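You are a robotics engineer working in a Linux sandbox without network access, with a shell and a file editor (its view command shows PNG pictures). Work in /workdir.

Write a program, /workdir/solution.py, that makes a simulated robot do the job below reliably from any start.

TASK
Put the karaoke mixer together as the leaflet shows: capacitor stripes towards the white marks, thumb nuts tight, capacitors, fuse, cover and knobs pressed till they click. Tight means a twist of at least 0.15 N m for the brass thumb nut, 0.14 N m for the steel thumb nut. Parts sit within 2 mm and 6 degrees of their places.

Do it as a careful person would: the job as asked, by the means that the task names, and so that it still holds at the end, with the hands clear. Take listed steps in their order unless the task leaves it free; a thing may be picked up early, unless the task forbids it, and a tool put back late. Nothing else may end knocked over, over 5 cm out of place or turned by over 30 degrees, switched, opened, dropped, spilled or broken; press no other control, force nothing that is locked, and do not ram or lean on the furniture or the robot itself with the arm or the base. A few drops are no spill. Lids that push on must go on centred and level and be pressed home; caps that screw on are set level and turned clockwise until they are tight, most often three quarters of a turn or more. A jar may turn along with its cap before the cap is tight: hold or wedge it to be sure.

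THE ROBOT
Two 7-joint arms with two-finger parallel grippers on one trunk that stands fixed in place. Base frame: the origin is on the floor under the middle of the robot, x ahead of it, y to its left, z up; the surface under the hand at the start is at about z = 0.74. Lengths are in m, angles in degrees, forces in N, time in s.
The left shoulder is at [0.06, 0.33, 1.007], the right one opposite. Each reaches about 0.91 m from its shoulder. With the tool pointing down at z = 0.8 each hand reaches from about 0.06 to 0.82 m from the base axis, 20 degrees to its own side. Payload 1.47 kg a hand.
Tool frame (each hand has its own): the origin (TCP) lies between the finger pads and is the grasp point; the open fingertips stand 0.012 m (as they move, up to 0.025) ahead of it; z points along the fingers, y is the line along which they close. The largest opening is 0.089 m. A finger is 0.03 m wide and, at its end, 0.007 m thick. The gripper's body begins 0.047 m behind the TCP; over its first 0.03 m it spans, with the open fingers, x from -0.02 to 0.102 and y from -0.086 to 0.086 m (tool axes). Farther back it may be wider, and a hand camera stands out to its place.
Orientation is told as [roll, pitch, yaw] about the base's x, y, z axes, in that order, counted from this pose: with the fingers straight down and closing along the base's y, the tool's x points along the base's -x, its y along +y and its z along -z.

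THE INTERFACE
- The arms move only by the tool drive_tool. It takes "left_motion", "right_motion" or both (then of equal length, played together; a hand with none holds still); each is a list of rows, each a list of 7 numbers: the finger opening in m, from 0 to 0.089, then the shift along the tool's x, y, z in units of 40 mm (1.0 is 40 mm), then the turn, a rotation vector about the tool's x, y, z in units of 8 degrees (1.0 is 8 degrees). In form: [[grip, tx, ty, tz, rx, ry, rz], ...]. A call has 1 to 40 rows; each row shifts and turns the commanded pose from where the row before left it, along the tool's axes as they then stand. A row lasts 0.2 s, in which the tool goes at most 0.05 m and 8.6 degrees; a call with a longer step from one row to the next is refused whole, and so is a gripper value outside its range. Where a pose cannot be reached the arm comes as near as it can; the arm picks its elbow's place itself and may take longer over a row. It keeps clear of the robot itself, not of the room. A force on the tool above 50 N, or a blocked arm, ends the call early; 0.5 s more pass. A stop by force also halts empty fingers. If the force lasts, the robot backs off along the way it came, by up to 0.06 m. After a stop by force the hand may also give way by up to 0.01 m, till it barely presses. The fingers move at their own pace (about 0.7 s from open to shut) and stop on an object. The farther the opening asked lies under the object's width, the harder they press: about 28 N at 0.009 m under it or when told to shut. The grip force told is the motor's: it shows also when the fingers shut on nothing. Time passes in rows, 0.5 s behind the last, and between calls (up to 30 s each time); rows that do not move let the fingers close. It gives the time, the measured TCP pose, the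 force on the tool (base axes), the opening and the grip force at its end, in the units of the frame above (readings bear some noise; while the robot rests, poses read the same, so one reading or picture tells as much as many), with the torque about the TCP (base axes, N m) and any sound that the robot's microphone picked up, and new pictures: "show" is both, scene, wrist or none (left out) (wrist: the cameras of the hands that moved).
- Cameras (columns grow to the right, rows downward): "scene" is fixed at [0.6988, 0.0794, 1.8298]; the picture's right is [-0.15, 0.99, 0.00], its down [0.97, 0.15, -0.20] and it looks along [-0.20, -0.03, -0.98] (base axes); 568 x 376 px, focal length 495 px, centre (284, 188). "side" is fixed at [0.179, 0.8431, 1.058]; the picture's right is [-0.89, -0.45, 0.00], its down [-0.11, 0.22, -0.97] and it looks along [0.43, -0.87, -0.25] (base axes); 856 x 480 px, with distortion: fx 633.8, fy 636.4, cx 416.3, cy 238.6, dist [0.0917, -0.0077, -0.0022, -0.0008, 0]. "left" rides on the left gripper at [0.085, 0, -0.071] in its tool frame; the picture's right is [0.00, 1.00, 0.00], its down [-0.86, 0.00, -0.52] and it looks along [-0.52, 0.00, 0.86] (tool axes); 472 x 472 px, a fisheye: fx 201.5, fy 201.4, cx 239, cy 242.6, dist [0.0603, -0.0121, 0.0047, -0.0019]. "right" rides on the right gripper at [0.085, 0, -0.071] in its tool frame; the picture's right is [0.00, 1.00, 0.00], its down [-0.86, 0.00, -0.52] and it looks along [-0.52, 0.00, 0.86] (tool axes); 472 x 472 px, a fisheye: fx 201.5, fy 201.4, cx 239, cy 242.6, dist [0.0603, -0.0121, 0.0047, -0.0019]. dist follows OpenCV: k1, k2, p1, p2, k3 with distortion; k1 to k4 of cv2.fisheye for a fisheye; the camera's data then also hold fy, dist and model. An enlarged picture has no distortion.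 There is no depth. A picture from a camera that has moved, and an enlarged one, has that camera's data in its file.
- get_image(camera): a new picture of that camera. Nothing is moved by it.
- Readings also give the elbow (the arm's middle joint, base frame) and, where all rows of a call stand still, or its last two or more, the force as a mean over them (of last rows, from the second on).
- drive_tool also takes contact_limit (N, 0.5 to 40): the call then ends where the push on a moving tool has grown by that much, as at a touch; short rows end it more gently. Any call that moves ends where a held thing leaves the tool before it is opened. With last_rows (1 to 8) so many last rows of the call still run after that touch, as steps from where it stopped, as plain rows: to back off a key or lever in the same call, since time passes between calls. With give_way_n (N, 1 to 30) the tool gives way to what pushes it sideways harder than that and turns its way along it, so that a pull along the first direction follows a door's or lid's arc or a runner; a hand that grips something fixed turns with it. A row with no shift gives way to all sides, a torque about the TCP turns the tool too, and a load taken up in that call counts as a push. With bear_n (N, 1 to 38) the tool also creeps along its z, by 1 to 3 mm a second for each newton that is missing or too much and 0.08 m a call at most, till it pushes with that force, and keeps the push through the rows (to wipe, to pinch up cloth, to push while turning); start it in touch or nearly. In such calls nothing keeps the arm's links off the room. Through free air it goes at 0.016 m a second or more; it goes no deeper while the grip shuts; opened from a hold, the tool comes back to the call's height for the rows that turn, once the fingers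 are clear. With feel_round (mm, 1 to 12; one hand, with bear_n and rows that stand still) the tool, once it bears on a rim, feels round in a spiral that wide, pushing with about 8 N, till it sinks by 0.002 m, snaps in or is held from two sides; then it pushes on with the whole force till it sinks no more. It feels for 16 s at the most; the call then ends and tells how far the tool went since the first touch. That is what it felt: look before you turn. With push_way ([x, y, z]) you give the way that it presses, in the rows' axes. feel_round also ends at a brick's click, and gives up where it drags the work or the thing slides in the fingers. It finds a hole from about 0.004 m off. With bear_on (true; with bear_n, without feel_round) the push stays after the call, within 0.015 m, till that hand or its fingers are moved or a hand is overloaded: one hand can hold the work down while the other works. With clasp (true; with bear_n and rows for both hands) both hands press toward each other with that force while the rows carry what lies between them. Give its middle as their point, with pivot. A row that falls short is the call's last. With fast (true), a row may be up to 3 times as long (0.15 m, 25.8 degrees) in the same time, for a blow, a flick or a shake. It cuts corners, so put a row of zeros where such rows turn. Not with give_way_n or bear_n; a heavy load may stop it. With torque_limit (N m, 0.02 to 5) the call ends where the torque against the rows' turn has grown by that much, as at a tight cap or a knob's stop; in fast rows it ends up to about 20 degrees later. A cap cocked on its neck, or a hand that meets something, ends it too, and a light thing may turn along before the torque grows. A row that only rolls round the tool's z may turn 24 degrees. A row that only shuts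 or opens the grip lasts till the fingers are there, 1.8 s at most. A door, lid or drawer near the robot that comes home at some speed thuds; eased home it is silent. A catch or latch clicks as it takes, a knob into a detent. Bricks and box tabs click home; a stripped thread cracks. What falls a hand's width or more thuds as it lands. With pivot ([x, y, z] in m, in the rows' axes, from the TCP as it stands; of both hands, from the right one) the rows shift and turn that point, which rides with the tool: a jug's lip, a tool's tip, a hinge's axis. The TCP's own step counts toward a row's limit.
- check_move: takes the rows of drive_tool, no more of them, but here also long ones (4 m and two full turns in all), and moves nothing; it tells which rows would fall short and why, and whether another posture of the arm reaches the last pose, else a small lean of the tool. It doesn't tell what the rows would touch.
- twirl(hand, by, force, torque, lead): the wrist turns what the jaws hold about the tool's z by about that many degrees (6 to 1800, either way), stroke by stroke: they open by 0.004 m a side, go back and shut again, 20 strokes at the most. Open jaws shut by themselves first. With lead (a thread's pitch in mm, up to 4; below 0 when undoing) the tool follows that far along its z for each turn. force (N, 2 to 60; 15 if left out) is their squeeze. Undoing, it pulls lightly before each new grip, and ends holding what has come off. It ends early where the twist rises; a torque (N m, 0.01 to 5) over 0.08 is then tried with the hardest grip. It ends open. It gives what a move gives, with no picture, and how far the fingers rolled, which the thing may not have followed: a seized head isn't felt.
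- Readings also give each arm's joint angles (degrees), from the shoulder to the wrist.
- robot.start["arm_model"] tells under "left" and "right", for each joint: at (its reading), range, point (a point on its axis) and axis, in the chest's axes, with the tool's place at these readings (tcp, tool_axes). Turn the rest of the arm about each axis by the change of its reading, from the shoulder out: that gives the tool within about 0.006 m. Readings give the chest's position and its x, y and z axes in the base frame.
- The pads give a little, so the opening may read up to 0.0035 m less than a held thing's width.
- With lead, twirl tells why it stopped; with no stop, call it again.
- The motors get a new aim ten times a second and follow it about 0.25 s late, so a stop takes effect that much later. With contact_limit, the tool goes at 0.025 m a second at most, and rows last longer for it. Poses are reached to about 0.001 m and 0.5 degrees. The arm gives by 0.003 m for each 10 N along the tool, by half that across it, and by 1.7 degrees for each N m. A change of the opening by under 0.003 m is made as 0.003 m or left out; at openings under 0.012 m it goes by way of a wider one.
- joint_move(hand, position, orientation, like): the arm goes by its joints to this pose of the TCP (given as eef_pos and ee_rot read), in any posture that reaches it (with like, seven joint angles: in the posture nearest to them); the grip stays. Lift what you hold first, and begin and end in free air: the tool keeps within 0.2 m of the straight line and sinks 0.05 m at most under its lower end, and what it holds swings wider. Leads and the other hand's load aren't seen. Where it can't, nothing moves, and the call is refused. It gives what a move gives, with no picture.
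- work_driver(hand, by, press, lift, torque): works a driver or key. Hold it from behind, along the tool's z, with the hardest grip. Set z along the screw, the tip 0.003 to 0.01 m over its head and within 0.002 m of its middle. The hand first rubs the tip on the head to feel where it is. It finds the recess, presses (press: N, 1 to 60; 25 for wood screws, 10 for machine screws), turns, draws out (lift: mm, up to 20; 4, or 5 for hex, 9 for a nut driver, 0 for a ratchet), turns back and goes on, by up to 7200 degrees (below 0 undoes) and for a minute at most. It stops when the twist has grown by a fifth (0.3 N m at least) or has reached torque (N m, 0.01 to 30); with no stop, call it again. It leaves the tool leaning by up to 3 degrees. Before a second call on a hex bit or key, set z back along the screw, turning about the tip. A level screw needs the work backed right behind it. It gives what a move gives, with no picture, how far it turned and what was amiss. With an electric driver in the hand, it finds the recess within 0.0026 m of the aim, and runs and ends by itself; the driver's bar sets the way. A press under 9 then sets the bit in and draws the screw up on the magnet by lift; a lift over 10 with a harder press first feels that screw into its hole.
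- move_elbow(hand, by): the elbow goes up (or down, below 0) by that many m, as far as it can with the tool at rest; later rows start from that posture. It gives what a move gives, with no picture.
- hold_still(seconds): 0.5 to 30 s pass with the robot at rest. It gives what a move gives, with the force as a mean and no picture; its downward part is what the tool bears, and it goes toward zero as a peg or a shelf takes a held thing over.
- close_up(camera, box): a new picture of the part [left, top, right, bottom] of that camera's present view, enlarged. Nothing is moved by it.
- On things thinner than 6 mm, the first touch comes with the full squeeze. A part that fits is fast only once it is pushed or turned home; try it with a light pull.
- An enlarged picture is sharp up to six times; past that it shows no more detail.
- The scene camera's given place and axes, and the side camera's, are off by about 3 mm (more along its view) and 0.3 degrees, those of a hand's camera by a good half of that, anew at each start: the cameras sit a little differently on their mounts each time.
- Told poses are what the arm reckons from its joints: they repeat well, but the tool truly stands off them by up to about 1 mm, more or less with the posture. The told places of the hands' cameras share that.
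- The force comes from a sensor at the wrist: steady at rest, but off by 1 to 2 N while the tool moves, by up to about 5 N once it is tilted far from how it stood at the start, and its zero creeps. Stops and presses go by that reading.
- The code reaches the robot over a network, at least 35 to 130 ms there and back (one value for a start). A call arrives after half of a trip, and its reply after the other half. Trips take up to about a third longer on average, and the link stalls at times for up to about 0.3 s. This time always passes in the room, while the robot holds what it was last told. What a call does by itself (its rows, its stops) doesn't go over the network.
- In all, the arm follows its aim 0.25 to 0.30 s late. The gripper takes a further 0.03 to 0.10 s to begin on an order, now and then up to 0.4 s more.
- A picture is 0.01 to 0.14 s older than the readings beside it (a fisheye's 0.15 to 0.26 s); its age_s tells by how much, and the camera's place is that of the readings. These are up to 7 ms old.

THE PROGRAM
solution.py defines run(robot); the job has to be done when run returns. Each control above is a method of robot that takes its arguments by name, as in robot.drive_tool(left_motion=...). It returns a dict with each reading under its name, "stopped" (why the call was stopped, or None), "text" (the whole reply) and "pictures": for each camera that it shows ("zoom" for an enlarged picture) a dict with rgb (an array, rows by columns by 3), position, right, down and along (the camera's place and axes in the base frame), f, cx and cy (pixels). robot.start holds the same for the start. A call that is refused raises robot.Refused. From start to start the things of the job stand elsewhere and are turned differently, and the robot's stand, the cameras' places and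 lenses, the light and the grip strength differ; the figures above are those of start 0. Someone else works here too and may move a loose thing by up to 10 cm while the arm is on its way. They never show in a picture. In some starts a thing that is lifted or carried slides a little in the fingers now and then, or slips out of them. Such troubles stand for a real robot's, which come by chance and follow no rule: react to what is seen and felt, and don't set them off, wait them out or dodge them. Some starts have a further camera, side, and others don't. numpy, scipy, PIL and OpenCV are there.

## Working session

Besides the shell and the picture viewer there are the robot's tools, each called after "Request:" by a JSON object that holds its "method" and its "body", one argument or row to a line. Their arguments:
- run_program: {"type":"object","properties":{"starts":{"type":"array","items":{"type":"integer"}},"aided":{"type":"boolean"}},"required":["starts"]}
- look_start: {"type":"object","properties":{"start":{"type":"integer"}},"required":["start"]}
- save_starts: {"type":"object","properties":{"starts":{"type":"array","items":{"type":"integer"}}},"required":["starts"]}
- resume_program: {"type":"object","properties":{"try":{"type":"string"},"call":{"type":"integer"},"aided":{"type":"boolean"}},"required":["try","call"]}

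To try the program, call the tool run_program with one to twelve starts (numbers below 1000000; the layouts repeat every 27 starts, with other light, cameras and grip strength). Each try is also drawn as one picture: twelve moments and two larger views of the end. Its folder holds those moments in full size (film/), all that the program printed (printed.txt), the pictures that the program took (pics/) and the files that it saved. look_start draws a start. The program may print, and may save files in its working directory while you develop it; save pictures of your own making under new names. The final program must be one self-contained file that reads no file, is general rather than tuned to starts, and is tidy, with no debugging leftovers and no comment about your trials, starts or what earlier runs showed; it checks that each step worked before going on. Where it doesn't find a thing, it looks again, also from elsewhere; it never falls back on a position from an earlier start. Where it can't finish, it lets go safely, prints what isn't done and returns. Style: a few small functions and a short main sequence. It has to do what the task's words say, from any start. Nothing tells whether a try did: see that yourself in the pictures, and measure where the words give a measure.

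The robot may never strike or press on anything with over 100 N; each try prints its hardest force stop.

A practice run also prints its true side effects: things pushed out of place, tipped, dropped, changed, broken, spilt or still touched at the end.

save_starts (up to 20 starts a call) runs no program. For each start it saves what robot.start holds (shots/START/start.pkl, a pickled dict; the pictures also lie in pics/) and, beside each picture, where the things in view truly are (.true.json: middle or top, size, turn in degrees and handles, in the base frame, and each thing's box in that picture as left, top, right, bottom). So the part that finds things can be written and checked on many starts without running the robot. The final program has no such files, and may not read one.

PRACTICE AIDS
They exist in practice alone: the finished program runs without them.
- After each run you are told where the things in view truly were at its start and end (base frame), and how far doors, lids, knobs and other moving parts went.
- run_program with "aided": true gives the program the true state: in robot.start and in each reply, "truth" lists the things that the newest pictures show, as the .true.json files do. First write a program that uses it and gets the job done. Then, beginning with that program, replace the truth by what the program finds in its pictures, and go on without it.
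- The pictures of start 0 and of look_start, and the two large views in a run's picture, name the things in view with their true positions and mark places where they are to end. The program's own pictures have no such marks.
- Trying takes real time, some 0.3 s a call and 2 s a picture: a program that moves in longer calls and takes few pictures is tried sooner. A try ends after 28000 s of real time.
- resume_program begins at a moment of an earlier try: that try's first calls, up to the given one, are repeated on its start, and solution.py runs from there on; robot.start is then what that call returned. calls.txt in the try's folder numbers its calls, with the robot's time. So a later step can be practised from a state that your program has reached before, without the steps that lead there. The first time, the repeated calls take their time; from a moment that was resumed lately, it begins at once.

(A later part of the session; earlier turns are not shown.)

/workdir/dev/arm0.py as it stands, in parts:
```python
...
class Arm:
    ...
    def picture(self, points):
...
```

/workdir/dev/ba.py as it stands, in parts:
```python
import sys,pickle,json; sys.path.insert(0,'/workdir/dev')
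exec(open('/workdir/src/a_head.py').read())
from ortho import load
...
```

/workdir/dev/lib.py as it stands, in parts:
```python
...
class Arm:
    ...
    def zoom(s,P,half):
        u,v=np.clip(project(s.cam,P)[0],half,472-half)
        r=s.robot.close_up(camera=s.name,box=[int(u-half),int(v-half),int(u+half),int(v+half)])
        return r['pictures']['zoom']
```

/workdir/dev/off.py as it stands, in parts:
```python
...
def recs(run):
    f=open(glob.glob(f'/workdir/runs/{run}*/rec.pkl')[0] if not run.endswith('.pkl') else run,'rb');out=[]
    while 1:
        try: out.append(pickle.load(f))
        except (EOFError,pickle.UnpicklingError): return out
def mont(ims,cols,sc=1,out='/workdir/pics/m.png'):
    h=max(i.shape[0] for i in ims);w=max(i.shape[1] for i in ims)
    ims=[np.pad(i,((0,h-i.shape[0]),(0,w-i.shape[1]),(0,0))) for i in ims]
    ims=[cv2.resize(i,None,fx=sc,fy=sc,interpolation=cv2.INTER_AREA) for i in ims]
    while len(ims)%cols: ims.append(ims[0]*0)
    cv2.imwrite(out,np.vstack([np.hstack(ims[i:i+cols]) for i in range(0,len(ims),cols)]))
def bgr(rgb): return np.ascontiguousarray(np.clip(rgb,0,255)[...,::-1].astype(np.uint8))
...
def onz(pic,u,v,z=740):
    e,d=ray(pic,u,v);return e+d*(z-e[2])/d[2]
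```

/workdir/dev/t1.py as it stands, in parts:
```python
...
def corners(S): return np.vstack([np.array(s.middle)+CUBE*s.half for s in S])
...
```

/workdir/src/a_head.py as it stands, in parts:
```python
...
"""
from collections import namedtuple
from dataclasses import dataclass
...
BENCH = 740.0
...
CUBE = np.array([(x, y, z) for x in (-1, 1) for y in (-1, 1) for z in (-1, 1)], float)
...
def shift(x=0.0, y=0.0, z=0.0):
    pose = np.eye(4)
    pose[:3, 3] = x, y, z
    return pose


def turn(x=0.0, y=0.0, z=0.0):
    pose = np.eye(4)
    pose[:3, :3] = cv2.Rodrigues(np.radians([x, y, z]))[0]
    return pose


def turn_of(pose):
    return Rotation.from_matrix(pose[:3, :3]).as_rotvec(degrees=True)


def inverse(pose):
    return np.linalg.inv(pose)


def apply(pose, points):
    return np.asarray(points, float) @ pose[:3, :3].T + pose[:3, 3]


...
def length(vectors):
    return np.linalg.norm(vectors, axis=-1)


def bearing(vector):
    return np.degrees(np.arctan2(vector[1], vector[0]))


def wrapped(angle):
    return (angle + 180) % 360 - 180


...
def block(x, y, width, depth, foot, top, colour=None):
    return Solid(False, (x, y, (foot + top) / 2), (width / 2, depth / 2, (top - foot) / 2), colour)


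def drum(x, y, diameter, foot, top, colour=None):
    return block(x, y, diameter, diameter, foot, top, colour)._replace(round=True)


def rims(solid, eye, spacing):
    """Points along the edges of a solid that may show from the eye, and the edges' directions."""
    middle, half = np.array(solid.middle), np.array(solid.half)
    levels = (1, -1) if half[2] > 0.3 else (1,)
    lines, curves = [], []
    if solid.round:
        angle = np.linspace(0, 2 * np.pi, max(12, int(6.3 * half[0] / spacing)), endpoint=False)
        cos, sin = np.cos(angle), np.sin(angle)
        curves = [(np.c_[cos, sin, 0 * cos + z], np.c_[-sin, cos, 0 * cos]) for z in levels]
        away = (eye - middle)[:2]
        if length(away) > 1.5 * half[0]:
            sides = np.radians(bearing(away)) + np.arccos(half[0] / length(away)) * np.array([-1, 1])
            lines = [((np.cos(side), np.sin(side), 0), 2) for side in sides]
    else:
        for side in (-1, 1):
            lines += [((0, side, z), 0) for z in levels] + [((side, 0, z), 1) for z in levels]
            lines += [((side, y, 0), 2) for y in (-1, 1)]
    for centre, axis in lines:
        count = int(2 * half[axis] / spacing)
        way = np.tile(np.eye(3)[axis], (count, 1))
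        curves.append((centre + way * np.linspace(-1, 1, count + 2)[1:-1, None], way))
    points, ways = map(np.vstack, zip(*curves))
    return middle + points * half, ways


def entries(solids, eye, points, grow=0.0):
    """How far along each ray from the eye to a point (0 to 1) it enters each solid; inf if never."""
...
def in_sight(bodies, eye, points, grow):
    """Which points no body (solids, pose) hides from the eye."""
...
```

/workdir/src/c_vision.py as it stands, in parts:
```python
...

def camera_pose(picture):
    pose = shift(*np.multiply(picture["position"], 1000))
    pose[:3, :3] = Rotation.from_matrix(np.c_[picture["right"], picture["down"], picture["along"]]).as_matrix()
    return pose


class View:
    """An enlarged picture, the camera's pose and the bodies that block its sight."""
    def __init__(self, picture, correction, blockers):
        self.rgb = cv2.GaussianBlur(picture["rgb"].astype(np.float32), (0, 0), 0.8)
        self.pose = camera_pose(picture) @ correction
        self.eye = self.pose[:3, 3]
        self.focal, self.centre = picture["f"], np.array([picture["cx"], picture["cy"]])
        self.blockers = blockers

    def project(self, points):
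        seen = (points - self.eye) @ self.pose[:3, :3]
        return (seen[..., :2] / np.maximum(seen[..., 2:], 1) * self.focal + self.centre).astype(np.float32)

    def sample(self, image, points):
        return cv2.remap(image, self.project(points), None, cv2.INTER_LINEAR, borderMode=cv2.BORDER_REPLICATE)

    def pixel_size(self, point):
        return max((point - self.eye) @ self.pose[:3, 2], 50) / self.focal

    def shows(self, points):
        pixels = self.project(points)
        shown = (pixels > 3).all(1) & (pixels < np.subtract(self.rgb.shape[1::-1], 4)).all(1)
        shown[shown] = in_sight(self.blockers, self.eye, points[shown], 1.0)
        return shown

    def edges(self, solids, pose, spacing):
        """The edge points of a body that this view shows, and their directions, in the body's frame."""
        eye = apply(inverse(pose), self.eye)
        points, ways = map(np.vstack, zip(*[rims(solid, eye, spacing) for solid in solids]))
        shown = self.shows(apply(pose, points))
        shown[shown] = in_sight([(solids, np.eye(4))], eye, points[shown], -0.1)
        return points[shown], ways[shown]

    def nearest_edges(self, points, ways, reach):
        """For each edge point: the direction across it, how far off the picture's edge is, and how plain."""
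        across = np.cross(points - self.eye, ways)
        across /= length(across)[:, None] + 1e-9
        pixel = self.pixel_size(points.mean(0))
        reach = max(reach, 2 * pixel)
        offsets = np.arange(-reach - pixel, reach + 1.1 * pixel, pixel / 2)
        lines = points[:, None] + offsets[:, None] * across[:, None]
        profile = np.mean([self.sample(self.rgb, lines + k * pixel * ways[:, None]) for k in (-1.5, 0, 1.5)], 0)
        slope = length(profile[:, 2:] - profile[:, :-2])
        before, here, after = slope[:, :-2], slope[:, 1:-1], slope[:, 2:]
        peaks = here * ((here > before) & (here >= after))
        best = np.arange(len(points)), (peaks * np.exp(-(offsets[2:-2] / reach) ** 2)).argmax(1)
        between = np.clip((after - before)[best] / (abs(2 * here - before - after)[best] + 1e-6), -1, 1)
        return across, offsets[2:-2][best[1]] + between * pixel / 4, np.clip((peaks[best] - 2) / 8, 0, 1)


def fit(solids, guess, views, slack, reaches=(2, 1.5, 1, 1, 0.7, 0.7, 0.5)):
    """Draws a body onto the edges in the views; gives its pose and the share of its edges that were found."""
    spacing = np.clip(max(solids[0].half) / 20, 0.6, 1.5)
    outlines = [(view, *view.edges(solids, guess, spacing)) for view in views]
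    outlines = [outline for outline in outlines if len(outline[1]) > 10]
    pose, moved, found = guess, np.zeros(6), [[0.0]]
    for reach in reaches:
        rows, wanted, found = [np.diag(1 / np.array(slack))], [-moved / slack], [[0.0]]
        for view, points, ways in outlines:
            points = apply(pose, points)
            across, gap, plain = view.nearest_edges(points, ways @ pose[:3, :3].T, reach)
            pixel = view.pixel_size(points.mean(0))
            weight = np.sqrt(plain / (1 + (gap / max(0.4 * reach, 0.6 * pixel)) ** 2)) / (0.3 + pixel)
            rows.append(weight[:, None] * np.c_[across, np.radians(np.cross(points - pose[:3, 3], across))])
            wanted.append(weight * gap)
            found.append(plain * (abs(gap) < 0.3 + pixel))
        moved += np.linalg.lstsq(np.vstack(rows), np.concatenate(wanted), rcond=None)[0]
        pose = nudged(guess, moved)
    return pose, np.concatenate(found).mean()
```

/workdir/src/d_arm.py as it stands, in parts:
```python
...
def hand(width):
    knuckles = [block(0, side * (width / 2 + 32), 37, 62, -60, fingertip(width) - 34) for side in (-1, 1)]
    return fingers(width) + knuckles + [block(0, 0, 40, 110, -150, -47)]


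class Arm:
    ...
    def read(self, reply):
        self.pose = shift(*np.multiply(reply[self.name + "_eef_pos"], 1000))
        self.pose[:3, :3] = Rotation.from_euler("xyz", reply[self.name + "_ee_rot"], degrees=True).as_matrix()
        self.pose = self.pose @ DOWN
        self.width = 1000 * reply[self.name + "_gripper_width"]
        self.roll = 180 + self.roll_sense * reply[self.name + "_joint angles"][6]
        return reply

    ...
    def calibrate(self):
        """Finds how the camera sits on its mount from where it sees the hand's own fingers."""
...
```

View /workdir/pics/m.png

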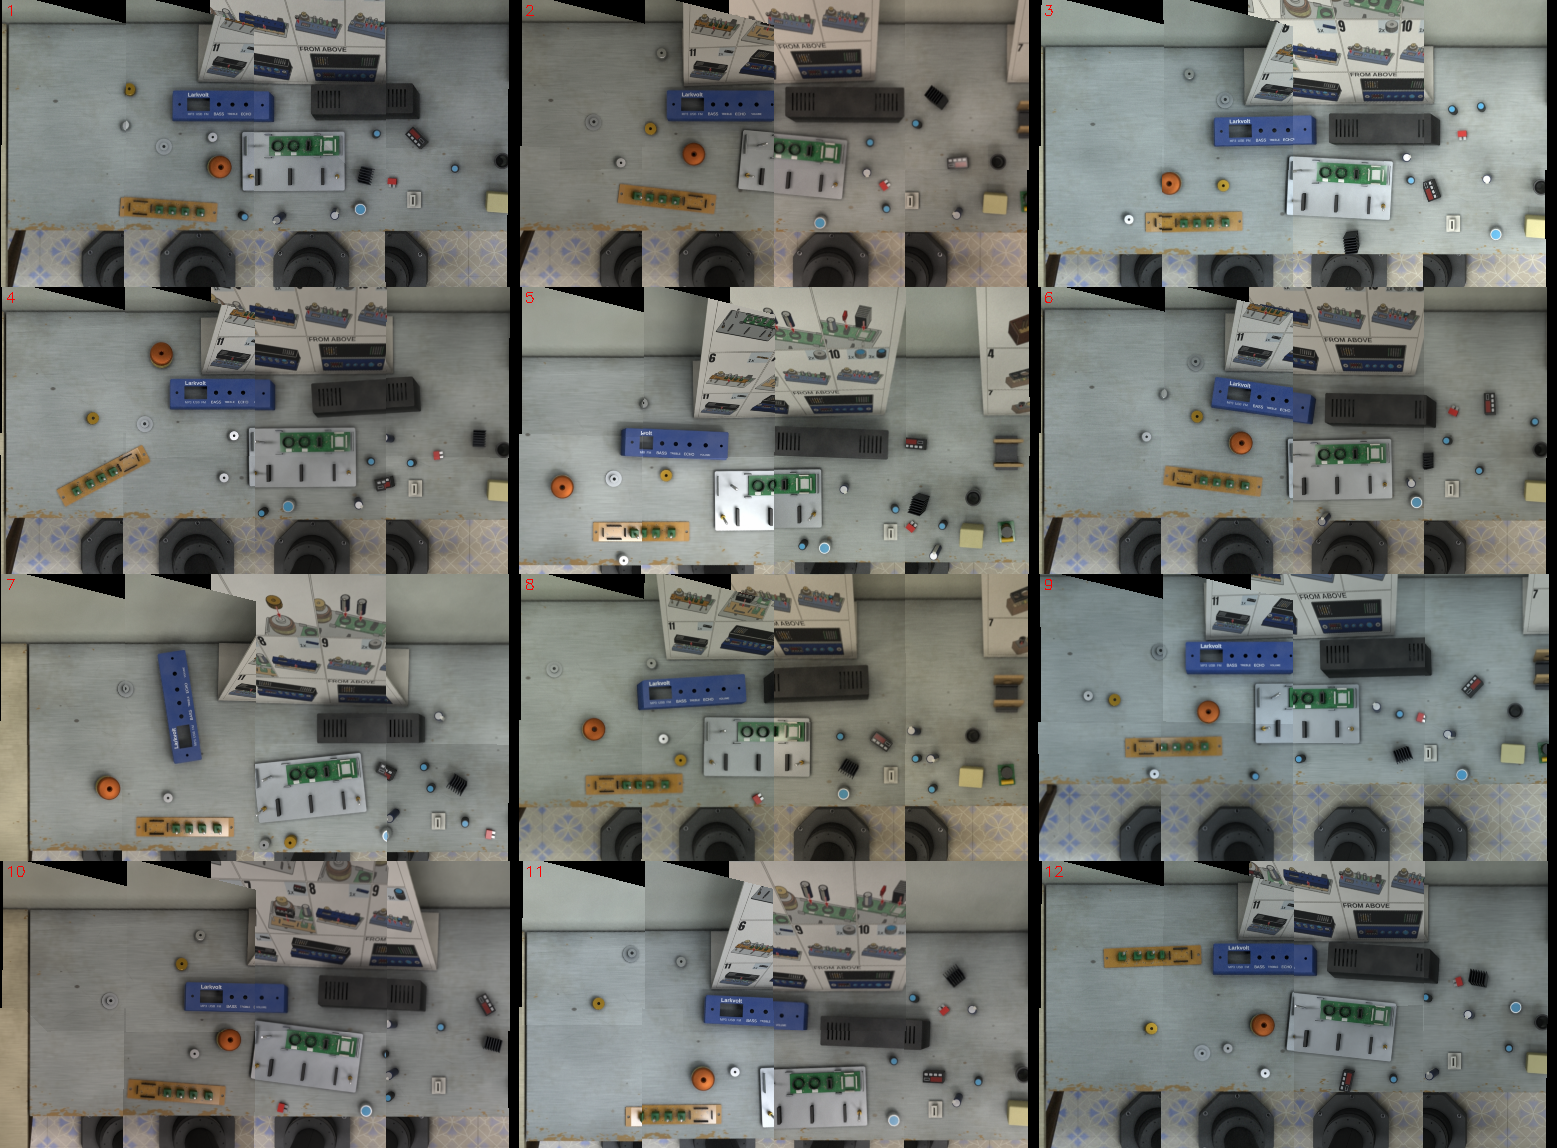

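```bash
cd /workdir && ls runs/010_start0/pics/*scene.png | tail -3; ls runs/010_start0/film | tr '\n' ' '; ls runs/010_start0/pics/*zoom.png | tail -5; python3 - <<'EOF'
import cv2,glob,numpy as np
f=sorted(glob.glob('/workdir/runs/010_start0/film/*'));a=cv2.imread(f[0]);b=cv2.imread(f[11]);print(a.shape,b.shape,f[0],f[11])
z=cv2.imread(sorted(glob.glob('/workdir/runs/010_start0/pics/*zoom.png'))[-5]);h=380
cv2.imwrite('/workdir/pics/m.png',np.hstack([cv2.resize(i,None,fx=h/i.shape[0],fy=h/i.shape[0]) for i in(a,b,z)]))
EOF
```

```text
runs/010_start0/pics/169_scene.png
runs/010_start0/pics/199_scene.png
runs/010_start0/pics/221_scene.png
00_0s.png 01_21s.png 02_40s.png 03_61s.png 04_81s.png 05_100s.png 06_122s.png 07_141s.png 08_168s.png 09_269s.png 10_357s.png 11_403s.png runs/010_start0/pics/220_zoom.png
runs/010_start0/pics/231_zoom.png
runs/010_start0/pics/232_zoom.png
runs/010_start0/pics/243_zoom.png
runs/010_start0/pics/244_zoom.png
(400, 640, 3) (400, 640, 3) /workdir/runs/010_start0/film/00_0s.png /workdir/runs/010_start0/film/11_403s.png
```

View /workdir/pics/m.png

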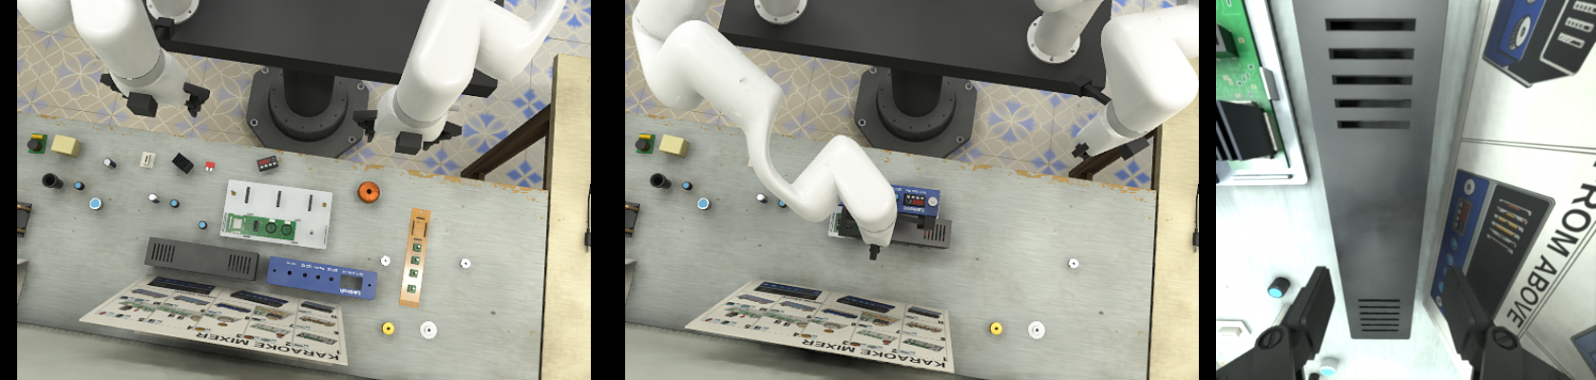

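```bash
cd /workdir && python3 - <<'EOF'
exec(open('/workdir/dev/off.py').read())
R=recs('012');P={i:r[2]['pictures']['zoom'] for i,r in enumerate(R) if r[0]=='close_up'}
T=shift(701,-47,740)@turn(z=-92.2)@turn(x=73.5)
X,Y=np.meshgrid(np.arange(-230,230,.625),np.arange(320,-20,-.625));G=apply(T,np.dstack([X,Y,X*0]));ims=[]
for i in(3,12):
    v=View(P[i],np.eye(4),[]);im=bgr(v.sample(v.rgb,G))
    for x in range(-220,221,20):
        for y in range(0,321,20): cv2.circle(im,(int((x+230)*1.6),int((320-y)*1.6)),2 if x%100==0 and y%100==0 else 1,(0,0,255),-1)
    ims.append(im)
mont(ims,2)
EOF
```

```text
Traceback (most recent call last):
  File "<stdin>", line 6, in <module>
KeyError: 12
```

View /workdir/pics/m.png

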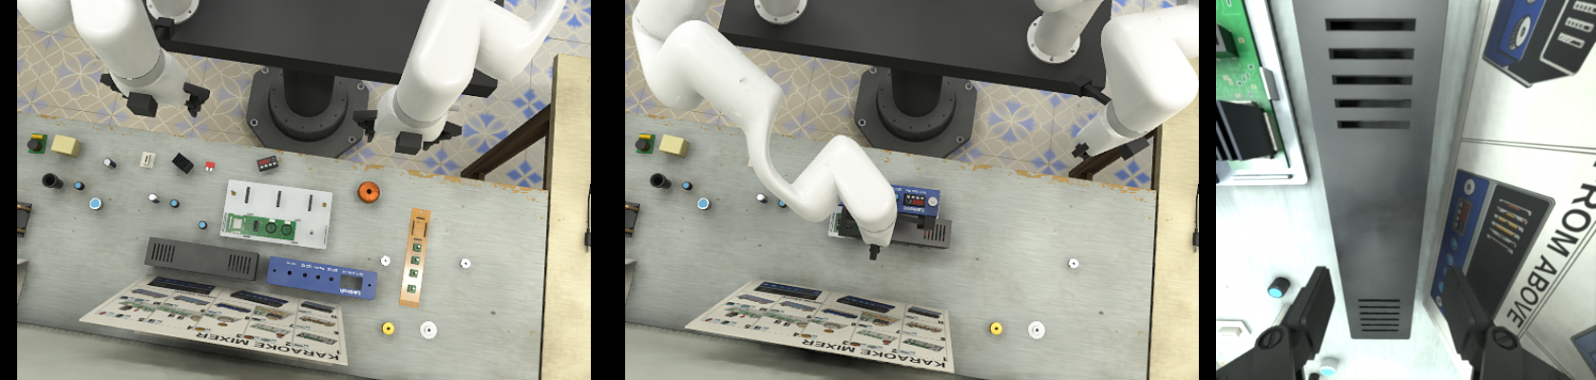

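```bash
cd /workdir && python3 - <<'EOF'
exec(open('/workdir/dev/off.py').read())
R=recs('012');P=[r[2]['pictures']['zoom'] for i,r in enumerate(R) if r[0]=='close_up']
k=1.25;print('foot right',onz(P[9],(1197-1134)*k,(560-378)*k),'base back',onz(P[9],(1277-1134)*k,(562-378)*k),'wall',onz(P[9],(1310-1134)*k,(485-378)*k),onz(P[9],(1236-1134)*k,(735-378)*k),'2nd',onz(P[9],(1186-1134)*k,(716-378)*k))
T=shift(701,-47,740)@turn(z=-92.2)@turn(x=73.5)
X,Y=np.meshgrid(np.arange(-230,230,.625),np.arange(260,-20,-.625));G=apply(T,np.dstack([X,Y,X*0]));ims=[]
for i in(1,7):
    v=View(P[i],np.eye(4),[]);im=bgr(v.sample(v.rgb,G))
    for x in range(-220,221,20):
        for y in range(0,321,20): cv2.circle(im,(int((x+230)*1.6),int((260-y)*1.6)),2 if x%100==0 and y%100==0 else 1,(0,0,255),-1)
    ims.append(im)
mont(ims,2,out='/workdir/pics/leaf.png')
EOF
```

```text
foot right [ 708.69 -244.99  740.  ] base back [ 833.78 -246.74  740.  ] wall [ 849.42 -173.21  740.  ] [ 851.06 -560.28  740.  ] 2nd [ 719.02 -507.95  740.  ]
```

View /workdir/pics/leaf.png

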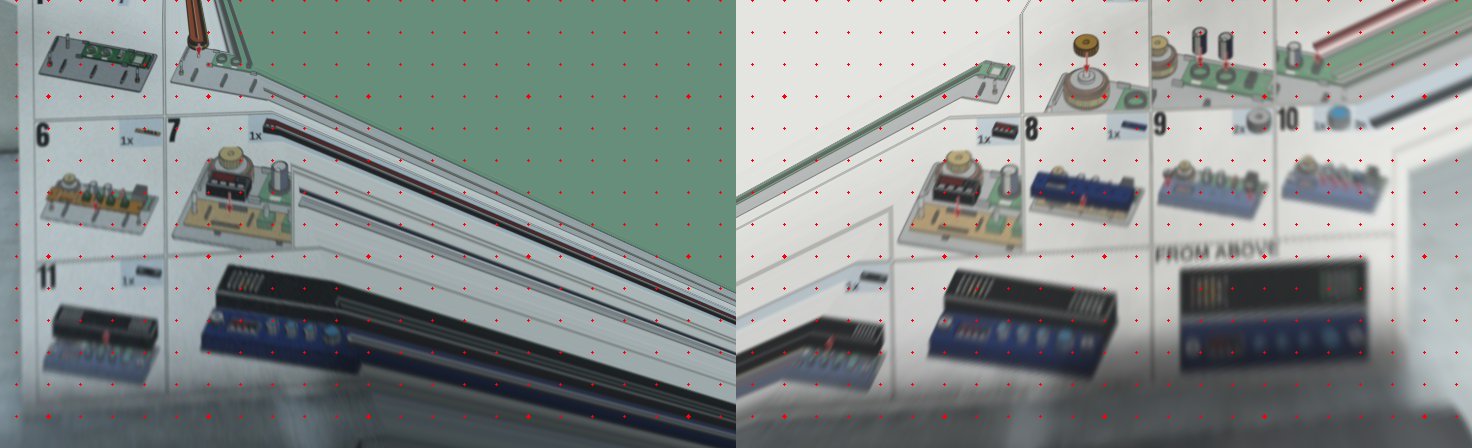

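```bash
cd /workdir && python3 - <<'EOF'
exec(open('/workdir/dev/off.py').read())
R=recs('012');P=[r[2]['pictures']['zoom'] for i,r in enumerate(R) if r[0]=='close_up']
vs=[View(P[i],np.eye(4),[]) for i in(1,7,9)]
S=[block(0,0,420,310,-2,0)]+[block(x,y,80,89,0,.1) for x in range(-160,161,80) for y in(-13,76)]
T=shift(708.5,-42,740)@turn(z=-90)@turn(x=75)@shift(y=155)
T,q=fit(S,T,vs,[9,9,9,3,3,3],(8,8,6,6,4,4,3,3,2,2,1,1));print(T,q,np.degrees(np.arcsin(T[2,1])),bearing(T[:,0]));print('foot',apply(T,[0,(740-T[2,3])/T[2,1],0]),(740-T[2,3])/T[2,1])
X,Y=np.meshgrid(np.arange(-230,230,.625),np.arange(60,-175,-.625));G=apply(T,np.dstack([X,Y,X*0]));ims=[]
for v in vs[:2]:
    im=bgr(v.sample(v.rgb,G))
    for x in range(-220,221,20):
        for y in range(-160,161,20): cv2.circle(im,(int((x+230)*1.6),int((60-y)*1.6)),2 if x%100==0 and y%100==0 else 1,(0,0,255),-1)
    ims.append(im)
mont(ims,2,out='/workdir/pics/leaf.png')
EOF
```

```text
[[ -0.01   0.23  -0.97 748.45]
 [ -1.    -0.     0.01 -40.24]
 [  0.     0.97   0.23 890.31]
 [  0.     0.     0.     1.  ]] 0.7313247162905645 76.59061993658769 -90.66807260944184
foot [712.62 -39.86 740.  ] -154.5270062630383
```

View /workdir/pics/leaf.png

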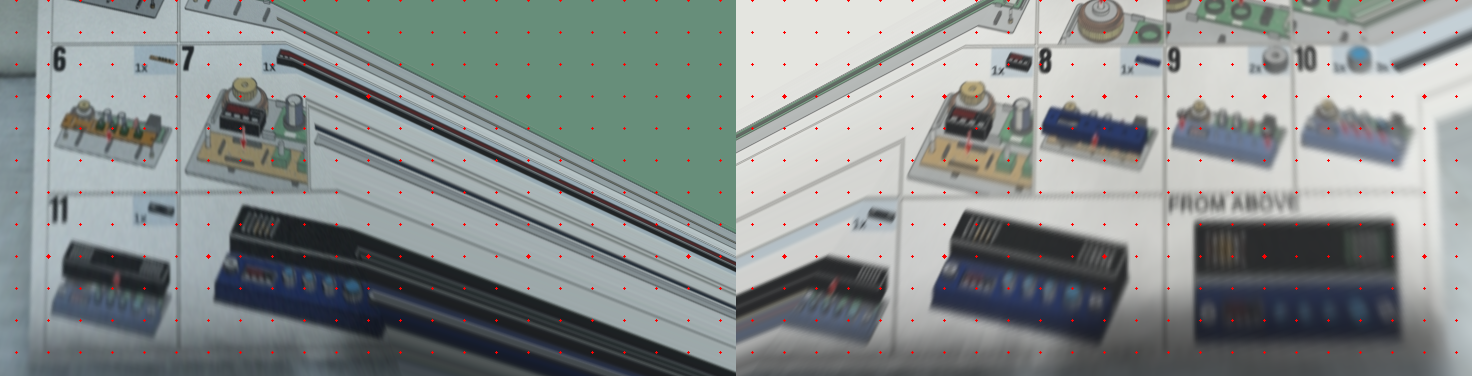

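```bash
cd /workdir && cat > src/b_parts.py <<'EOF'


# ---------------------------------------------------------------- the kit

@dataclass(eq=False)
class Kind:
    name: str
    mark: str                    # the colour that gives it away
    solids: list
    symmetry: int                # how many turns about z look alike; 0 for all
    spans: tuple = (None, None)  # width between the fingers when they close along x, along y
    grip: tuple = (0, 0, 0)      # where the fingertips go


POTS = (-20, 8, 36, 69)
CHASSIS = Kind("chassis", "green", [
    block(0, 0, 233.6, 127.6, 4.5, 6.7, "pale"), block(30, 33, 151, 42.8, 8.7, 10.4, "green"),
    block(82, 33, 18.2, 21.3, 10.4, 10.6, "pale"), block(41, 33, 10, 22.8, 10.5, 20.6, "black"),
    drum(-81, 33, 6, 7, 46.2), drum(-81, 33, 4, 47.5, 47.6),
    *[block(x, 16, 12.2, 7, 10.4, 10.6, "pale") for x in (-26, 8)],
    *[drum(x, 33, 23.9, 10.5, 17.8) for x in (-26, 8)],
    *[block(x, -33, 6, 35.9, 7, 15.9, "black") for x in (-70, 0, 70)],
    *[drum(x, -33, 9, 7, 15.9) for x in (-101, 101)], *[drum(x, -33, 4.9, 16, 44.4) for x in (-101, 101)],
    *[block(82 + x, 33, 2.5, 26.4, 10.5, 15.5, "pale") for x in (-14.7, 14.7)],
    *[block(82, 33 + y, 20.4, 2.5, 10.5, 15.5, "pale") for y in (-18.7, 18.7)],
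    *[block(x, 33, 2.5, 40, 7, 18) for x in (-110.5, 110.5)],
    *[block(x, 33 + y, 14, 2.5, 7, 18) for x in (-47, 59) for y in (-24.5, 24.5)]], 1)
TRANSFORMER = Kind("transformer", "orange", [
    drum(0, 0, 47.8, 4.6, 19.7, "orange"), drum(0, 0, 12, 0, 23.9)], 0, (48, 48), (0, 0, 12))
DISC = Kind("clamp disc", "black", [
    drum(0, 0, 35.3, 0, 2, "pale"), drum(0, 0, 17.7, 2, 7, "pale"), drum(0, 0, 7, 7, 7.1, "black")],
    0, (18, 18), (0, 0, 2.4))
BRASS_NUT = Kind("brass thumb nut", "brass", [
    drum(0, 0, 24.4, 0, 11, "brass"), drum(0, 0, 6.6, 11, 11.1, "black")], 0, (25, 25), (0, 0, 1.5))
STEEL_NUT = Kind("steel thumb nut", "black", [
    drum(0, 0, 19.2, 0, 11, "pale"), drum(0, 0, 5.7, 11, 11.1, "black")], 0, (20, 20), (0, 0, 1.5))
CAPACITOR = Kind("capacitor", "black", [
    drum(0, 0, 18, 0.3, 31.2, "black"), drum(0, 0, 14, 31.9, 32, "pale"), block(0, -8.1, 5, 2.2, 1, 32, "pale")],
    1, (18, 18), (0, 0, 14))
FUSE = Kind("fuse", "red", [
    block(0, 0, 5.5, 18.8, 7, 20, "red"), *[block(0, y, 0.8, 5.2, 0, 7, "pale") for y in (-4.6, 4.6)]],
    2, (5.6, 19), (0, 0, 9))
HEAT_SINK = Kind("heat sink", "black", [
    block(0, 0, 25.9, 33.9, 0.3, 3, "black"), *[block(0, y, 25.8, 1.8, 3, 36, "black") for y in np.linspace(-16, 16, 7)]],
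    2, (26, 34), (0, 0, 14))
BOARD = Kind("tone board", "tan", [
    block(0, 0, 213.9, 42, 1.5, 2, "tan"), *[drum(x, 0, 6, 0, 2.1) for x in (-101, 101)],
    *[block(x, 0, 15.6, 15.7, 2.2, 13, "green") for x in POTS], *[drum(x, 0, 6, 13, 27.7) for x in POTS],
    *[block(-62, y, 31.5, 2.6, 2, 6.6, "black") for y in (-13.8, 13.8)],
    *[block(-62 + x, 0, 2.6, 17.5, 2, 6.6, "black") for x in (-23.8, 23.8)]], 1, (None, 16), (8, 0, 3))
RADIO = Kind("radio module", "red", [
    block(0, 0, 43.4, 23.6, 0.3, 16.7, "black"), block(-6.9, 3.6, 23.7, 9.7, 17, 17.1, "red"),
    block(13.1, 4.1, 11.5, 5.5, 17, 17.1), *[block(x, -6, 6.6, 4.7, 17, 17.1, "pale") for x in (-14.7, -4.9, 4.9, 14.7)]],
    1, (44, 24), (0, 0, 6.5))
FACE_PLATE = Kind("face plate", "blue", [
    block(0, 0, 229.6, 57.5, 0, 26.8, "blue"), block(-62, 0, 47, 27, 26.9, 27, "other"),
    *[drum(x, 0, 8.9, 26.9, 27) for x in POTS], *[drum(x, 0, 5.7, 26.9, 27) for x in (-101, 101)]],
    1, (None, 58), (0, 0, 12))
KNOB = Kind("black knob", "cyan", [
    drum(0, 0, 17.5, 0.4, 14.5, "black"), drum(0, 0, 12, 15.9, 16, "cyan")], 0, (17, 17), (0, 0, 3))
BIG_KNOB = Kind("silver knob", "cyan", [
    drum(0, 0, 25.3, 0.4, 14.5, "pale"), drum(0, 0, 19.9, 15.9, 16, "cyan")], 0, (25, 25), (0, 0, 3))
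COVER = Kind("cover", "black", [
    block(0, 0, 229.5, 57.7, 0, 47.7, "black"),
    *[block(side * x, 0, 2.9, 33.8, 47.9, 48) for side in (-1, 1) for x in range(60, 101, 8)]],
    2, (None, 58), (0, 0, 33))
LEAFLET = Kind("leaflet", "blue", [
    block(0, 155, 420, 310, -0.1, 0, "pale"), block(120, 25, 124, 32, 0.3, 0.4, "blue"),
    block(120, 64, 124, 32, 0.3, 0.4, "black"), block(-40, 49.5, 160, 91, 0, 0.1),
    *[block(x, 140.5, 80, 91, 0, 0.1) for x in (-160, 0, 160)]], 1)
EOF
python3 - <<'EOF'
s=open('/workdir/src/a_head.py').read()
s=s.replace('''def rims(solid''','''def corners(solids):
    return np.vstack([solid.middle + CUBE * solid.half for solid in solids])


def grid(reach, step):
    """Level shifts that fill a disc."""
    line = np.arange(-int(reach / step), int(reach / step) + 1) * step
    shifts = np.stack(np.meshgrid(line, line, [0.0]), -1).reshape(-1, 3)
    return shifts[length(shifts) < 1.1 * reach]


def rims(solid''')
open('/workdir/src/a_head.py','w').write(s)
s=open('/workdir/src/c_vision.py').read()
s=s.replace('''def camera_pose''','''HUES = {"red": 357, "orange": 22, "tan": 33, "brass": 45, "green": 135, "cyan": 205, "blue": 228}


def camera_pose''')
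s=s.replace('''        self.blockers = blockers
''','''        self.blockers = blockers
        self.maps = {}
''')
s=s.replace('''cv2.INTER_LINEAR, borderMode=cv2.BORDER_REPLICATE)
''','''cv2.INTER_LINEAR, borderMode=cv2.BORDER_REPLICATE)

    def rays(self, pixels):
        return np.c_[(pixels - self.centre) / self.focal, np.ones(len(pixels))] @ self.pose[:3, :3].T

    def frames(self, points):
        """Whether any of the region of these points lies in the picture."""
        pixels = self.project(points)
        return (pixels.max(0) > 0).all() and (pixels.min(0) < self.rgb.shape[1::-1]).all()

    def likeness(self, colour):
        """How much each pixel has that colour, 0 to 1, with the grey bench taken as white."""
        if colour not in self.maps:
            pixels = self.rgb[::5, ::5].reshape(-1, 3) + 1
            greys = pixels[pixels.min(1) >= min(0.65, np.quantile(pixels.min(1) / pixels.max(1), 0.7)) * pixels.max(1)]
            white = np.median(greys[greys[:, 1] >= 0.6 * np.quantile(greys[:, 1], 0.9)], 0)
            hue, saturation, value = cv2.split(cv2.cvtColor(self.rgb / white, cv2.COLOR_RGB2HSV))
            vivid, black = np.clip((saturation - 0.12) / 0.25, 0, 1), np.clip((0.8 - value) / 0.4, 0, 1)
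            self.maps.update(black=black, pale=(1 - vivid) * np.clip((value - 0.4) / 0.3, 0, 1))
            for name, middle in HUES.items():
                self.maps[name] = vivid * (value > 0.12) * np.clip(2 - abs(wrapped(hue - middle)) / 9, 0, 1)
        return self.maps[colour]

    def edge_map(self, blur):
        """For each pixel, the doubled angle across the edge there, as a vector that is long for plain edges."""
        if blur not in self.maps:
            soft = cv2.GaussianBlur(self.rgb, (0, 0), 0.4 * blur)
            right, down = cv2.Sobel(soft, -1, 1, 0) / 8, cv2.Sobel(soft, -1, 0, 1) / 8
            tensor = np.stack([right ** 2 - down ** 2, 2 * right * down, right ** 2 + down ** 2], -1).sum(2)
            tensor = cv2.GaussianBlur(tensor, (0, 0), 0.4 * blur)
            self.maps[blur] = tensor[..., :2] / (tensor[..., 2:] + np.sqrt(tensor[..., 2:]) * 8 / (1 + blur) + 1e-6)
        return self.maps[blur]

    def surface(self, solids, pose, mark):
        """Points that a body shows to this view, and some beside it, with the colours to expect."""
        pixels = self.project(apply(pose, corners(solids)))
        middle, size, angle = cv2.minAreaRect(pixels)
        box = cv2.boxPoints((middle, tuple(np.add(size, 0.3 * min(size))), angle))
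        spread = np.outer(np.arange(150 + 20 * len(solids)), (0.7548777, 0.5698403)) % 1
        points = self.eye + 1000 * self.rays(box[0] + spread @ (box[[1, 3]] - box[0]))
        enter = entries(solids, apply(inverse(pose), self.eye), apply(inverse(pose), points))
        hit = np.isfinite(enter.min(1))
        colours = np.where(hit, np.array([solid.colour or "" for solid in solids])[enter.argmin(1)], "other")
        depth = np.where(hit, enter.min(1), self.pixel_size(pose[:3, 3]) * self.focal / 1000)
        return self.eye + (points - self.eye) * depth[:, None], colours
''')
s=s.replace('''    def shows(self, points):
        pixels = self.project(points)
        shown = (pixels > 3).all(1) & (pixels < np.subtract(self.rgb.shape[1::-1], 4)).all(1)
        shown[shown] = in_sight(self.blockers, self.eye, points[shown], 1.0)
        return shown
''','''    def inside(self, points):
        pixels = self.project(points)
        return ((pixels > 3) & (pixels < np.subtract(self.rgb.shape[1::-1], 4))).all(-1)

    def shows(self, points):
        shown = self.inside(points)
        shown[shown] = in_sight(self.blockers, self.eye, points[shown], 1.0)
        return shown
''')
s=s.replace('''        """The edge points of a body that this view shows, and their directions, in the body's frame."""
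        eye = apply(inverse(pose), self.eye)
        points, ways = map(np.vstack, zip(*[rims(solid, eye, spacing) for solid in solids]))
        shown = self.shows(apply(pose, points))
        shown[shown] = in_sight([(solids, np.eye(4))], eye, points[shown], -0.1)
''','''        """The edge points that a body turns to this view, and their directions, in the body's frame."""
        eye = apply(inverse(pose), self.eye)
        points, ways = map(np.vstack, zip(*[rims(solid, eye, spacing) for solid in solids]))
        shown = in_sight(self.blockers, self.eye, apply(pose, points), 1.0)
        shown[shown] = in_sight([(solids, np.eye(4))], eye, points[shown], -0.1)
''')
s=s.replace('''    outlines = [(view, *view.edges(solids, guess, spacing)) for view in views]
    outlines = [outline for outline in outlines if len(outline[1]) > 10]
''','''    outlines = []
    for view in views:
        if view.frames(apply(guess, corners(solids))):
            points, ways = view.edges(solids, guess, spacing)
            inside = view.inside(apply(guess, points))
            if inside.sum() > 10:
                outlines.append((view, points[inside], ways[inside]))
''')
s+='''

def agreement(kind, pose, shifts, views, blur):
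    """How well a thing's colours and edges agree with the views, 0 to 1, for each shift of its pose."""
    sums, counts, wholes = defaultdict(float), defaultdict(float), defaultdict(float)
    region = apply(pose, corners(kind.solids))
    for view in views:
        if not view.frames(np.vstack([region + corner * shifts.max(0) for corner in CUBE[::2]])):
            continue
        points, ways = view.edges(kind.solids, pose, max(blur, max(kind.solids[0].half) / 25, 1.2))
        points, ways = apply(pose, points), ways @ pose[:3, :3].T
        along = 2 * np.radians(bearing((view.project(points + ways) - view.project(points)).T))
        edge_map = view.edge_map(2 ** round(np.log2(max(blur / view.pixel_size(pose[:3, 3]), 1))))
        groups = {"edges": points}
        points, colours = view.surface(kind.solids, pose, kind.mark)
        colours[~in_sight(view.blockers, view.eye, points, 1.0)] = ""
        groups.update({colour: points[colours == colour] for colour in set(colours) - {""}})
        for name, points in groups.items():
            points = points + shifts[:, None]
            if not points.size:
                continue
            if name == "edges":
                found = -(view.sample(edge_map, points) * np.c_[np.cos(along), np.sin(along)]).sum(2)
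            elif name == "other":
                found = 1 - view.sample(view.likeness(kind.mark), points)
            else:
                found = view.sample(view.likeness(name), points)
            inside = view.inside(points)
            sums[name] += (found * inside).sum(1)
            counts[name] += inside.sum(1)
            wholes[name] = max(wholes[name], inside.shape[1])
    means = {name: sums[name] / np.maximum(counts[name], 0.5 * wholes[name]) for name in sums}
    edges, mark = means.pop("edges", np.zeros(len(shifts))), means.pop(kind.mark, 0)
    return (2 * edges + mark + sum(means.values()) / max(len(means), 1)) / 4


def sightings(kind, rest, views):
    """Places on the bench where a patch of the size and colour of the thing's mark shows, plainest first."""
    mark = next(solid for solid in kind.solids if solid.colour == kind.mark)
    height, found = BENCH + apply(rest, mark.middle)[2], []
    for view in views:
        size = min(mark.half[:2]) * view.focal / (view.eye[2] - height)
        likeness = view.likeness(kind.mark)
        patch = cv2.stackBlur(likeness, (int(2.5 * size) | 1,) * 2) - cv2.stackBlur(likeness, (int(9 * size) | 1,) * 2)
        rows, columns = np.nonzero((patch > 0.08) & (patch == cv2.dilate(patch, np.ones((int(3 * size) | 1,) * 2))))
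        rays = view.rays(np.c_[columns, rows])
        places = view.eye + rays * (height - view.eye[2]) / rays[:, 2:]
        shown = view.shows(places)
        found += zip(patch[rows, columns][shown], places[shown])
    places = []
    for _, place in sorted(found, key=lambda each: -each[0]):
        if all(length(place - other) > max(mark.half[:2]) for other in places):
            places.append(place)
    return places, mark


def sharpen(kind, pose, views, step, twist):
    """Tries ever smaller shifts and turns on the bench around a rough pose, and ends with a fit."""
    while step > 1.3:
        step, twist = step / 2.5, twist / 2
        pose = best_of(kind, pose, views, grid(4 * step, step), twist * np.arange(-2, 3) if kind.symmetry else [0], step)[1]
    pose, _ = fit(kind.solids, pose, views, (3, 3, 0.01, 0.01, 0.01, 5 if kind.symmetry else 0.01))
    return agreement(kind, pose, np.zeros((1, 3)), views, 0.7)[0], pose


def best_of(kind, pose, views, shifts, yaws, blur, pivot=(0, 0, 0)):
    pivot = apply(pose, pivot)
    poses = [shift(*pivot) @ turn(z=yaw) @ shift(*-pivot) @ pose for yaw in yaws]
    scores = np.array([agreement(kind, each, shifts, views, blur) for each in poses])
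    yaw, place = np.unravel_index(scores.argmax(), scores.shape)
    return scores.max(), shift(*shifts[place]) @ poses[yaw]


def search(kind, rest, views):
    """Where a thing that rests on the bench in this way may be: (agreement, pose), best first."""
    places, mark = sightings(kind, rest, views)
    step = max(1.5, min(mark.half[:2]) / 3)
    yaws = np.arange(0, 360 / kind.symmetry, 12) if kind.symmetry else [0]
    rough = [best_of(kind, shift(*place) @ rest @ shift(*-np.array(mark.middle) - apply(inverse(rest), (0, 0, 0)) * 0) , views,
                     grid(0.8 * max(mark.half) + 2 * step, step), yaws, step, mark.middle)
             for place in (places[:8] if kind.symmetry else places[:60]) for place in [place - rest[:3, 3]]]
    rough.sort(key=lambda each: -each[0])
    return sorted((sharpen(kind, pose, views, step, 12) for _, pose in rough[:6]), key=lambda each: -each[0])
'''
s=s.replace('''    rough = [best_of(kind, shift(*place) @ rest @ shift(*-np.array(mark.middle) - apply(inverse(rest), (0, 0, 0)) * 0) , views,
                     grid(0.8 * max(mark.half) + 2 * step, step), yaws, step, mark.middle)
             for place in (places[:8] if kind.symmetry else places[:60]) for place in [place - rest[:3, 3]]]
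''','''    shifts = grid(0.8 * max(mark.half) + 2 * step, step)
    rough = [best_of(kind, shift(*place - apply(rest, mark.middle)) @ rest, views, shifts, yaws, step, mark.middle)
             for place in places[:8 if kind.symmetry else 60]]
''')
open('/workdir/src/c_vision.py','w').write(s)
s=open('/workdir/src/a_head.py').read().replace('import namedtuple','import defaultdict, namedtuple');open('/workdir/src/a_head.py','w').write(s)
EOF
cat >> dev/off.py <<'EOF'
class Fake:
    def __init__(s,R): s.R=R;s.start=R[0][2]
    def close_up(s,**k): return s.q.pop(0)
def survey_views(run):
    R=recs(run);f=Fake(R);out=[];extra=[]
    for n in('left','right'):
        a=Arm(f,n);L=[]
        for name,k,r in R[1:]:
            if name=='drive_tool': a.read(r)
            if name=='close_up' and k['camera']==n: L.append((r,a.pose.copy()))
        f.q=[r for r,_ in L[-2:]];a.pose=L[-1][1];a.calibrate()
        vs=[View(r['pictures']['zoom'],a.correction,[(hand(a.width),p)]) for r,p in L];out+=vs[-6:-2];extra.append((a,vs[:-6],vs[-2:]))
    T={}
    for r in R:
        for t in r[2].get('truth') or []: T[t['name'],tuple(t['centre'])]=t
    return out,list(T.values()),extra
def true_of(kind,T): return [t for t in T if t['name'].endswith(kind.name)]
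EOF
cat > dev/tf.py <<'EOF'
exec(open('/workdir/dev/off.py').read())
I=np.eye(4)
for s in sys.argv[1:]:
    vs,T,_=survey_views(f'0*_start{s}');line=f'{s}:';t0=time.time()
    for K,n,rest in[(CHASSIS,1,I),(FACE_PLATE,1,I),(COVER,1,I),(LEAFLET,1,turn(x=75)),(BOARD,1,I),(TRANSFORMER,1,I),(RADIO,1,I),(HEAT_SINK,1,I),(BIG_KNOB,1,I),(KNOB,3,I),(BRASS_NUT,1,I),(FUSE,1,shift(z=2.8)@turn(y=90)),(CAPACITOR,2,I),(DISC,1,I),(STEEL_NUT,2,I)]:
        t1=time.time();F=[]
        for q,P in search(K,rest,vs):
            if all(length(P[:2,3]-Q[:2,3])>14 for _,Q in F):F.append((q,P))
        line+=f' {K.name[:3]}{K.name[-2:]}'
        for q,P in F[:n]:
            tt=true_of(K,T);c=apply(P,[0,0,10])[:2];e=''
            if tt:
                t=min(tt,key=lambda t:length(c-np.multiply(t['centre'][:2],1e3)));d=length(c-np.multiply(t['centre'][:2],1e3));a=wrapped((bearing((P@inverse(rest))[:,0])-t['yaw'])*(1 if K is FUSE else K.symmetry))
                if d>3.5 or abs(a)>6:e=f'!({d:.0f},{a:.0f})'
            line+=f' {100*q:.0f}{e}'
            for v in vs:v.blockers.append((K.solids,P))
        line+=f'/{100*F[n][0]:.0f}' if len(F)>n else '/-'
        if time.time()-t1>4:line+=f'[{time.time()-t1:.0f}s]'
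    print(line,f'{time.time()-t0:.0f}s',flush=True)
EOF
export OMP_NUM_THREADS=1 OPENBLAS_NUM_THREADS=1; python3 dev/tf.py 109 110 111 & python3 dev/tf.py 112 113 114; wait
```

```text
112: chais 73/29[49s] facte 81/46[22s] cover 80/43[17s] leaet 41/29[33s] tonrd 79/48[53s] traer 82/58 radle 85/45[9s] heank 68/56[9s] silob 73/65 blaob 89 86 83/65 braut 84/57 fusse 80/40 capor 81!(1,123) 58!(66,110)/54[7s] clasc 80/70 steut 82!(194,0) 75/66 210s
109: chais 80/28[41s] facte 87/47[23s] cover 71/46[17s] leaet 32/20[39s] tonrd 70/44[58s] traer 89/53 radle 85/50[10s] heank 57!(302,-180)/54[9s] silob 83/66 blaob 88 86 80/63 braut 77/55 fusse 40!(513,106)/37 capor 76!(1,-12) 62!(102,42)/51[7s] clasc 79/58 steut 81 73!(95,0)/73 213s
110: chais 70/26[41s] facte 79/44[18s] cover 76/51[16s] leaet 42/34[28s] tonrd 73/32[44s] traer 86/57 radle 48!(174,-47)/38[8s] heank 80/62[6s] silob 85/68 blaob 83 83 82!(323,0)/81 braut 82/57 fusse 43!(178,-20)/39 capor 70!(1,130) 66!(86,-50)/49[7s] clasc 80/63 steut 75!(104,0) 72/67 178s
113: chais 69/28[52s] facte 85/43[18s] cover 74/47[14s] leaet 53/20[37s] tonrd 66/34[41s] traer 92/62 radle 87!(6,-0)/48[11s] heank 80!(7,-1)/59[6s] silob 78/61 blaob 87!(7,0) 72!(5,0) 63!(45,0)/59 braut 82/67 fusse 38!(478,-32)/37 capor 50!(141,-124) 46!(125,20)/44[5s] clasc 83/65 steut 76 74!(174,0)/62 195s
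111: chais 73/27[29s] facte 75/48[15s] cover 82/47[14s] leaet 39/30[32s] tonrd 77/40[48s] traer 89/56 radle 92/49[10s] heank 76/58[7s] silob 84/71 blaob 89 89 89/63 braut 87/64 fusse 39!(371,92)/38 capor 56!(831,-6) 52!(810,177)/51[6s] clasc 79/66 steut 78!(96,0) 77!(4,0)/67 175s
Still running in the background as job /tmp/bash_jobs.1000/1362b931e842 (pid 2389).
```

```bash
cd /workdir && kill -- -$(cat /tmp/bash_jobs.1000/1362b931e842/pid) 2>/dev/null; export OMP_NUM_THREADS=1 OPENBLAS_NUM_THREADS=1; python3 - <<'EOF'
exec(open('/workdir/dev/off.py').read())
ims=[]
for s in range(109,121):
    vs,T,ex=survey_views(f'014_start{s}');print(s,*[(a.correction[:3,3].round(1).tolist(),turn_of(a.correction).round(1).tolist()) for a,_,_ in ex])
    for K,n in((FUSE,1),(CAPACITOR,2),(STEEL_NUT,2),(DISC,1),(RADIO,1),(HEAT_SINK,1),(KNOB,3),(BRASS_NUT,1)):
        tt=true_of(K,T)
        for i in range(n):
            c=np.multiply(tt[min(i,len(tt)-1)]['centre'],1e3);ok=[v for v in vs if v.inside(c[None])[0]];v=min(ok,key=lambda v:length(v.eye-c)) if ok else vs[0];u=v.project(c);k=v.pixel_size(c)*1.9
            ims.append(cv2.warpAffine(bgr(v.rgb),np.array([[k,0,48-k*u[0]],[0,k,48-k*u[1]]]),(96,96),flags=cv2.INTER_CUBIC))
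mont(ims,12)
EOF
```

```text
109 ([2.1, 3.9, -0.9], [0.1, -0.0, 0.1]) ([-1.0, 4.5, 1.1], [0.1, -0.1, 0.1])
110 ([1.5, 1.1, 1.8], [0.1, 0.1, 0.3]) ([1.8, 0.6, 2.4], [0.1, -0.2, 0.0])
111 ([0.3, 2.1, 2.9], [0.1, 0.1, 0.3]) ([1.8, 2.0, 0.5], [0.1, -0.1, 0.0])
112 ([0.9, -1.9, -1.8], [0.1, 0.0, 0.2]) ([2.0, 1.4, 1.8], [0.1, 0.0, 0.0])
113 ([-0.5, 0.9, 2.2], [0.1, -0.1, 0.0]) ([-0.8, 1.5, -1.9], [0.1, 0.4, 0.7])
114 ([2.7, -0.3, 1.4], [0.1, -0.0, 0.0]) ([0.8, 2.9, 4.0], [0.1, 0.1, 0.1])
115 ([1.2, 0.3, 0.4], [0.1, -0.0, 0.2]) ([-0.1, 1.1, 1.4], [0.1, 0.1, 0.1])
116 ([-2.6, 1.9, -0.7], [0.0, 0.0, 0.2]) ([-0.3, -0.0, -0.3], [0.1, 0.0, 0.2])
117 ([-1.2, 1.1, 2.4], [0.1, 0.0, 0.1]) ([0.3, 2.6, 1.4], [0.2, 0.1, 0.2])
118 ([-0.6, 1.7, -0.0], [0.0, 0.0, 0.2]) ([2.0, 1.2, 2.2], [0.1, -0.0, -0.1])
119 ([0.1, 1.6, 2.6], [0.0, 0.0, 0.3]) ([1.1, 0.0, 0.2], [0.1, 0.2, 0.1])
120 ([2.1, 3.3, -0.2], [0.1, -0.0, 0.2]) ([-1.1, -0.3, -1.4], [0.1, 0.1, 0.2])
```

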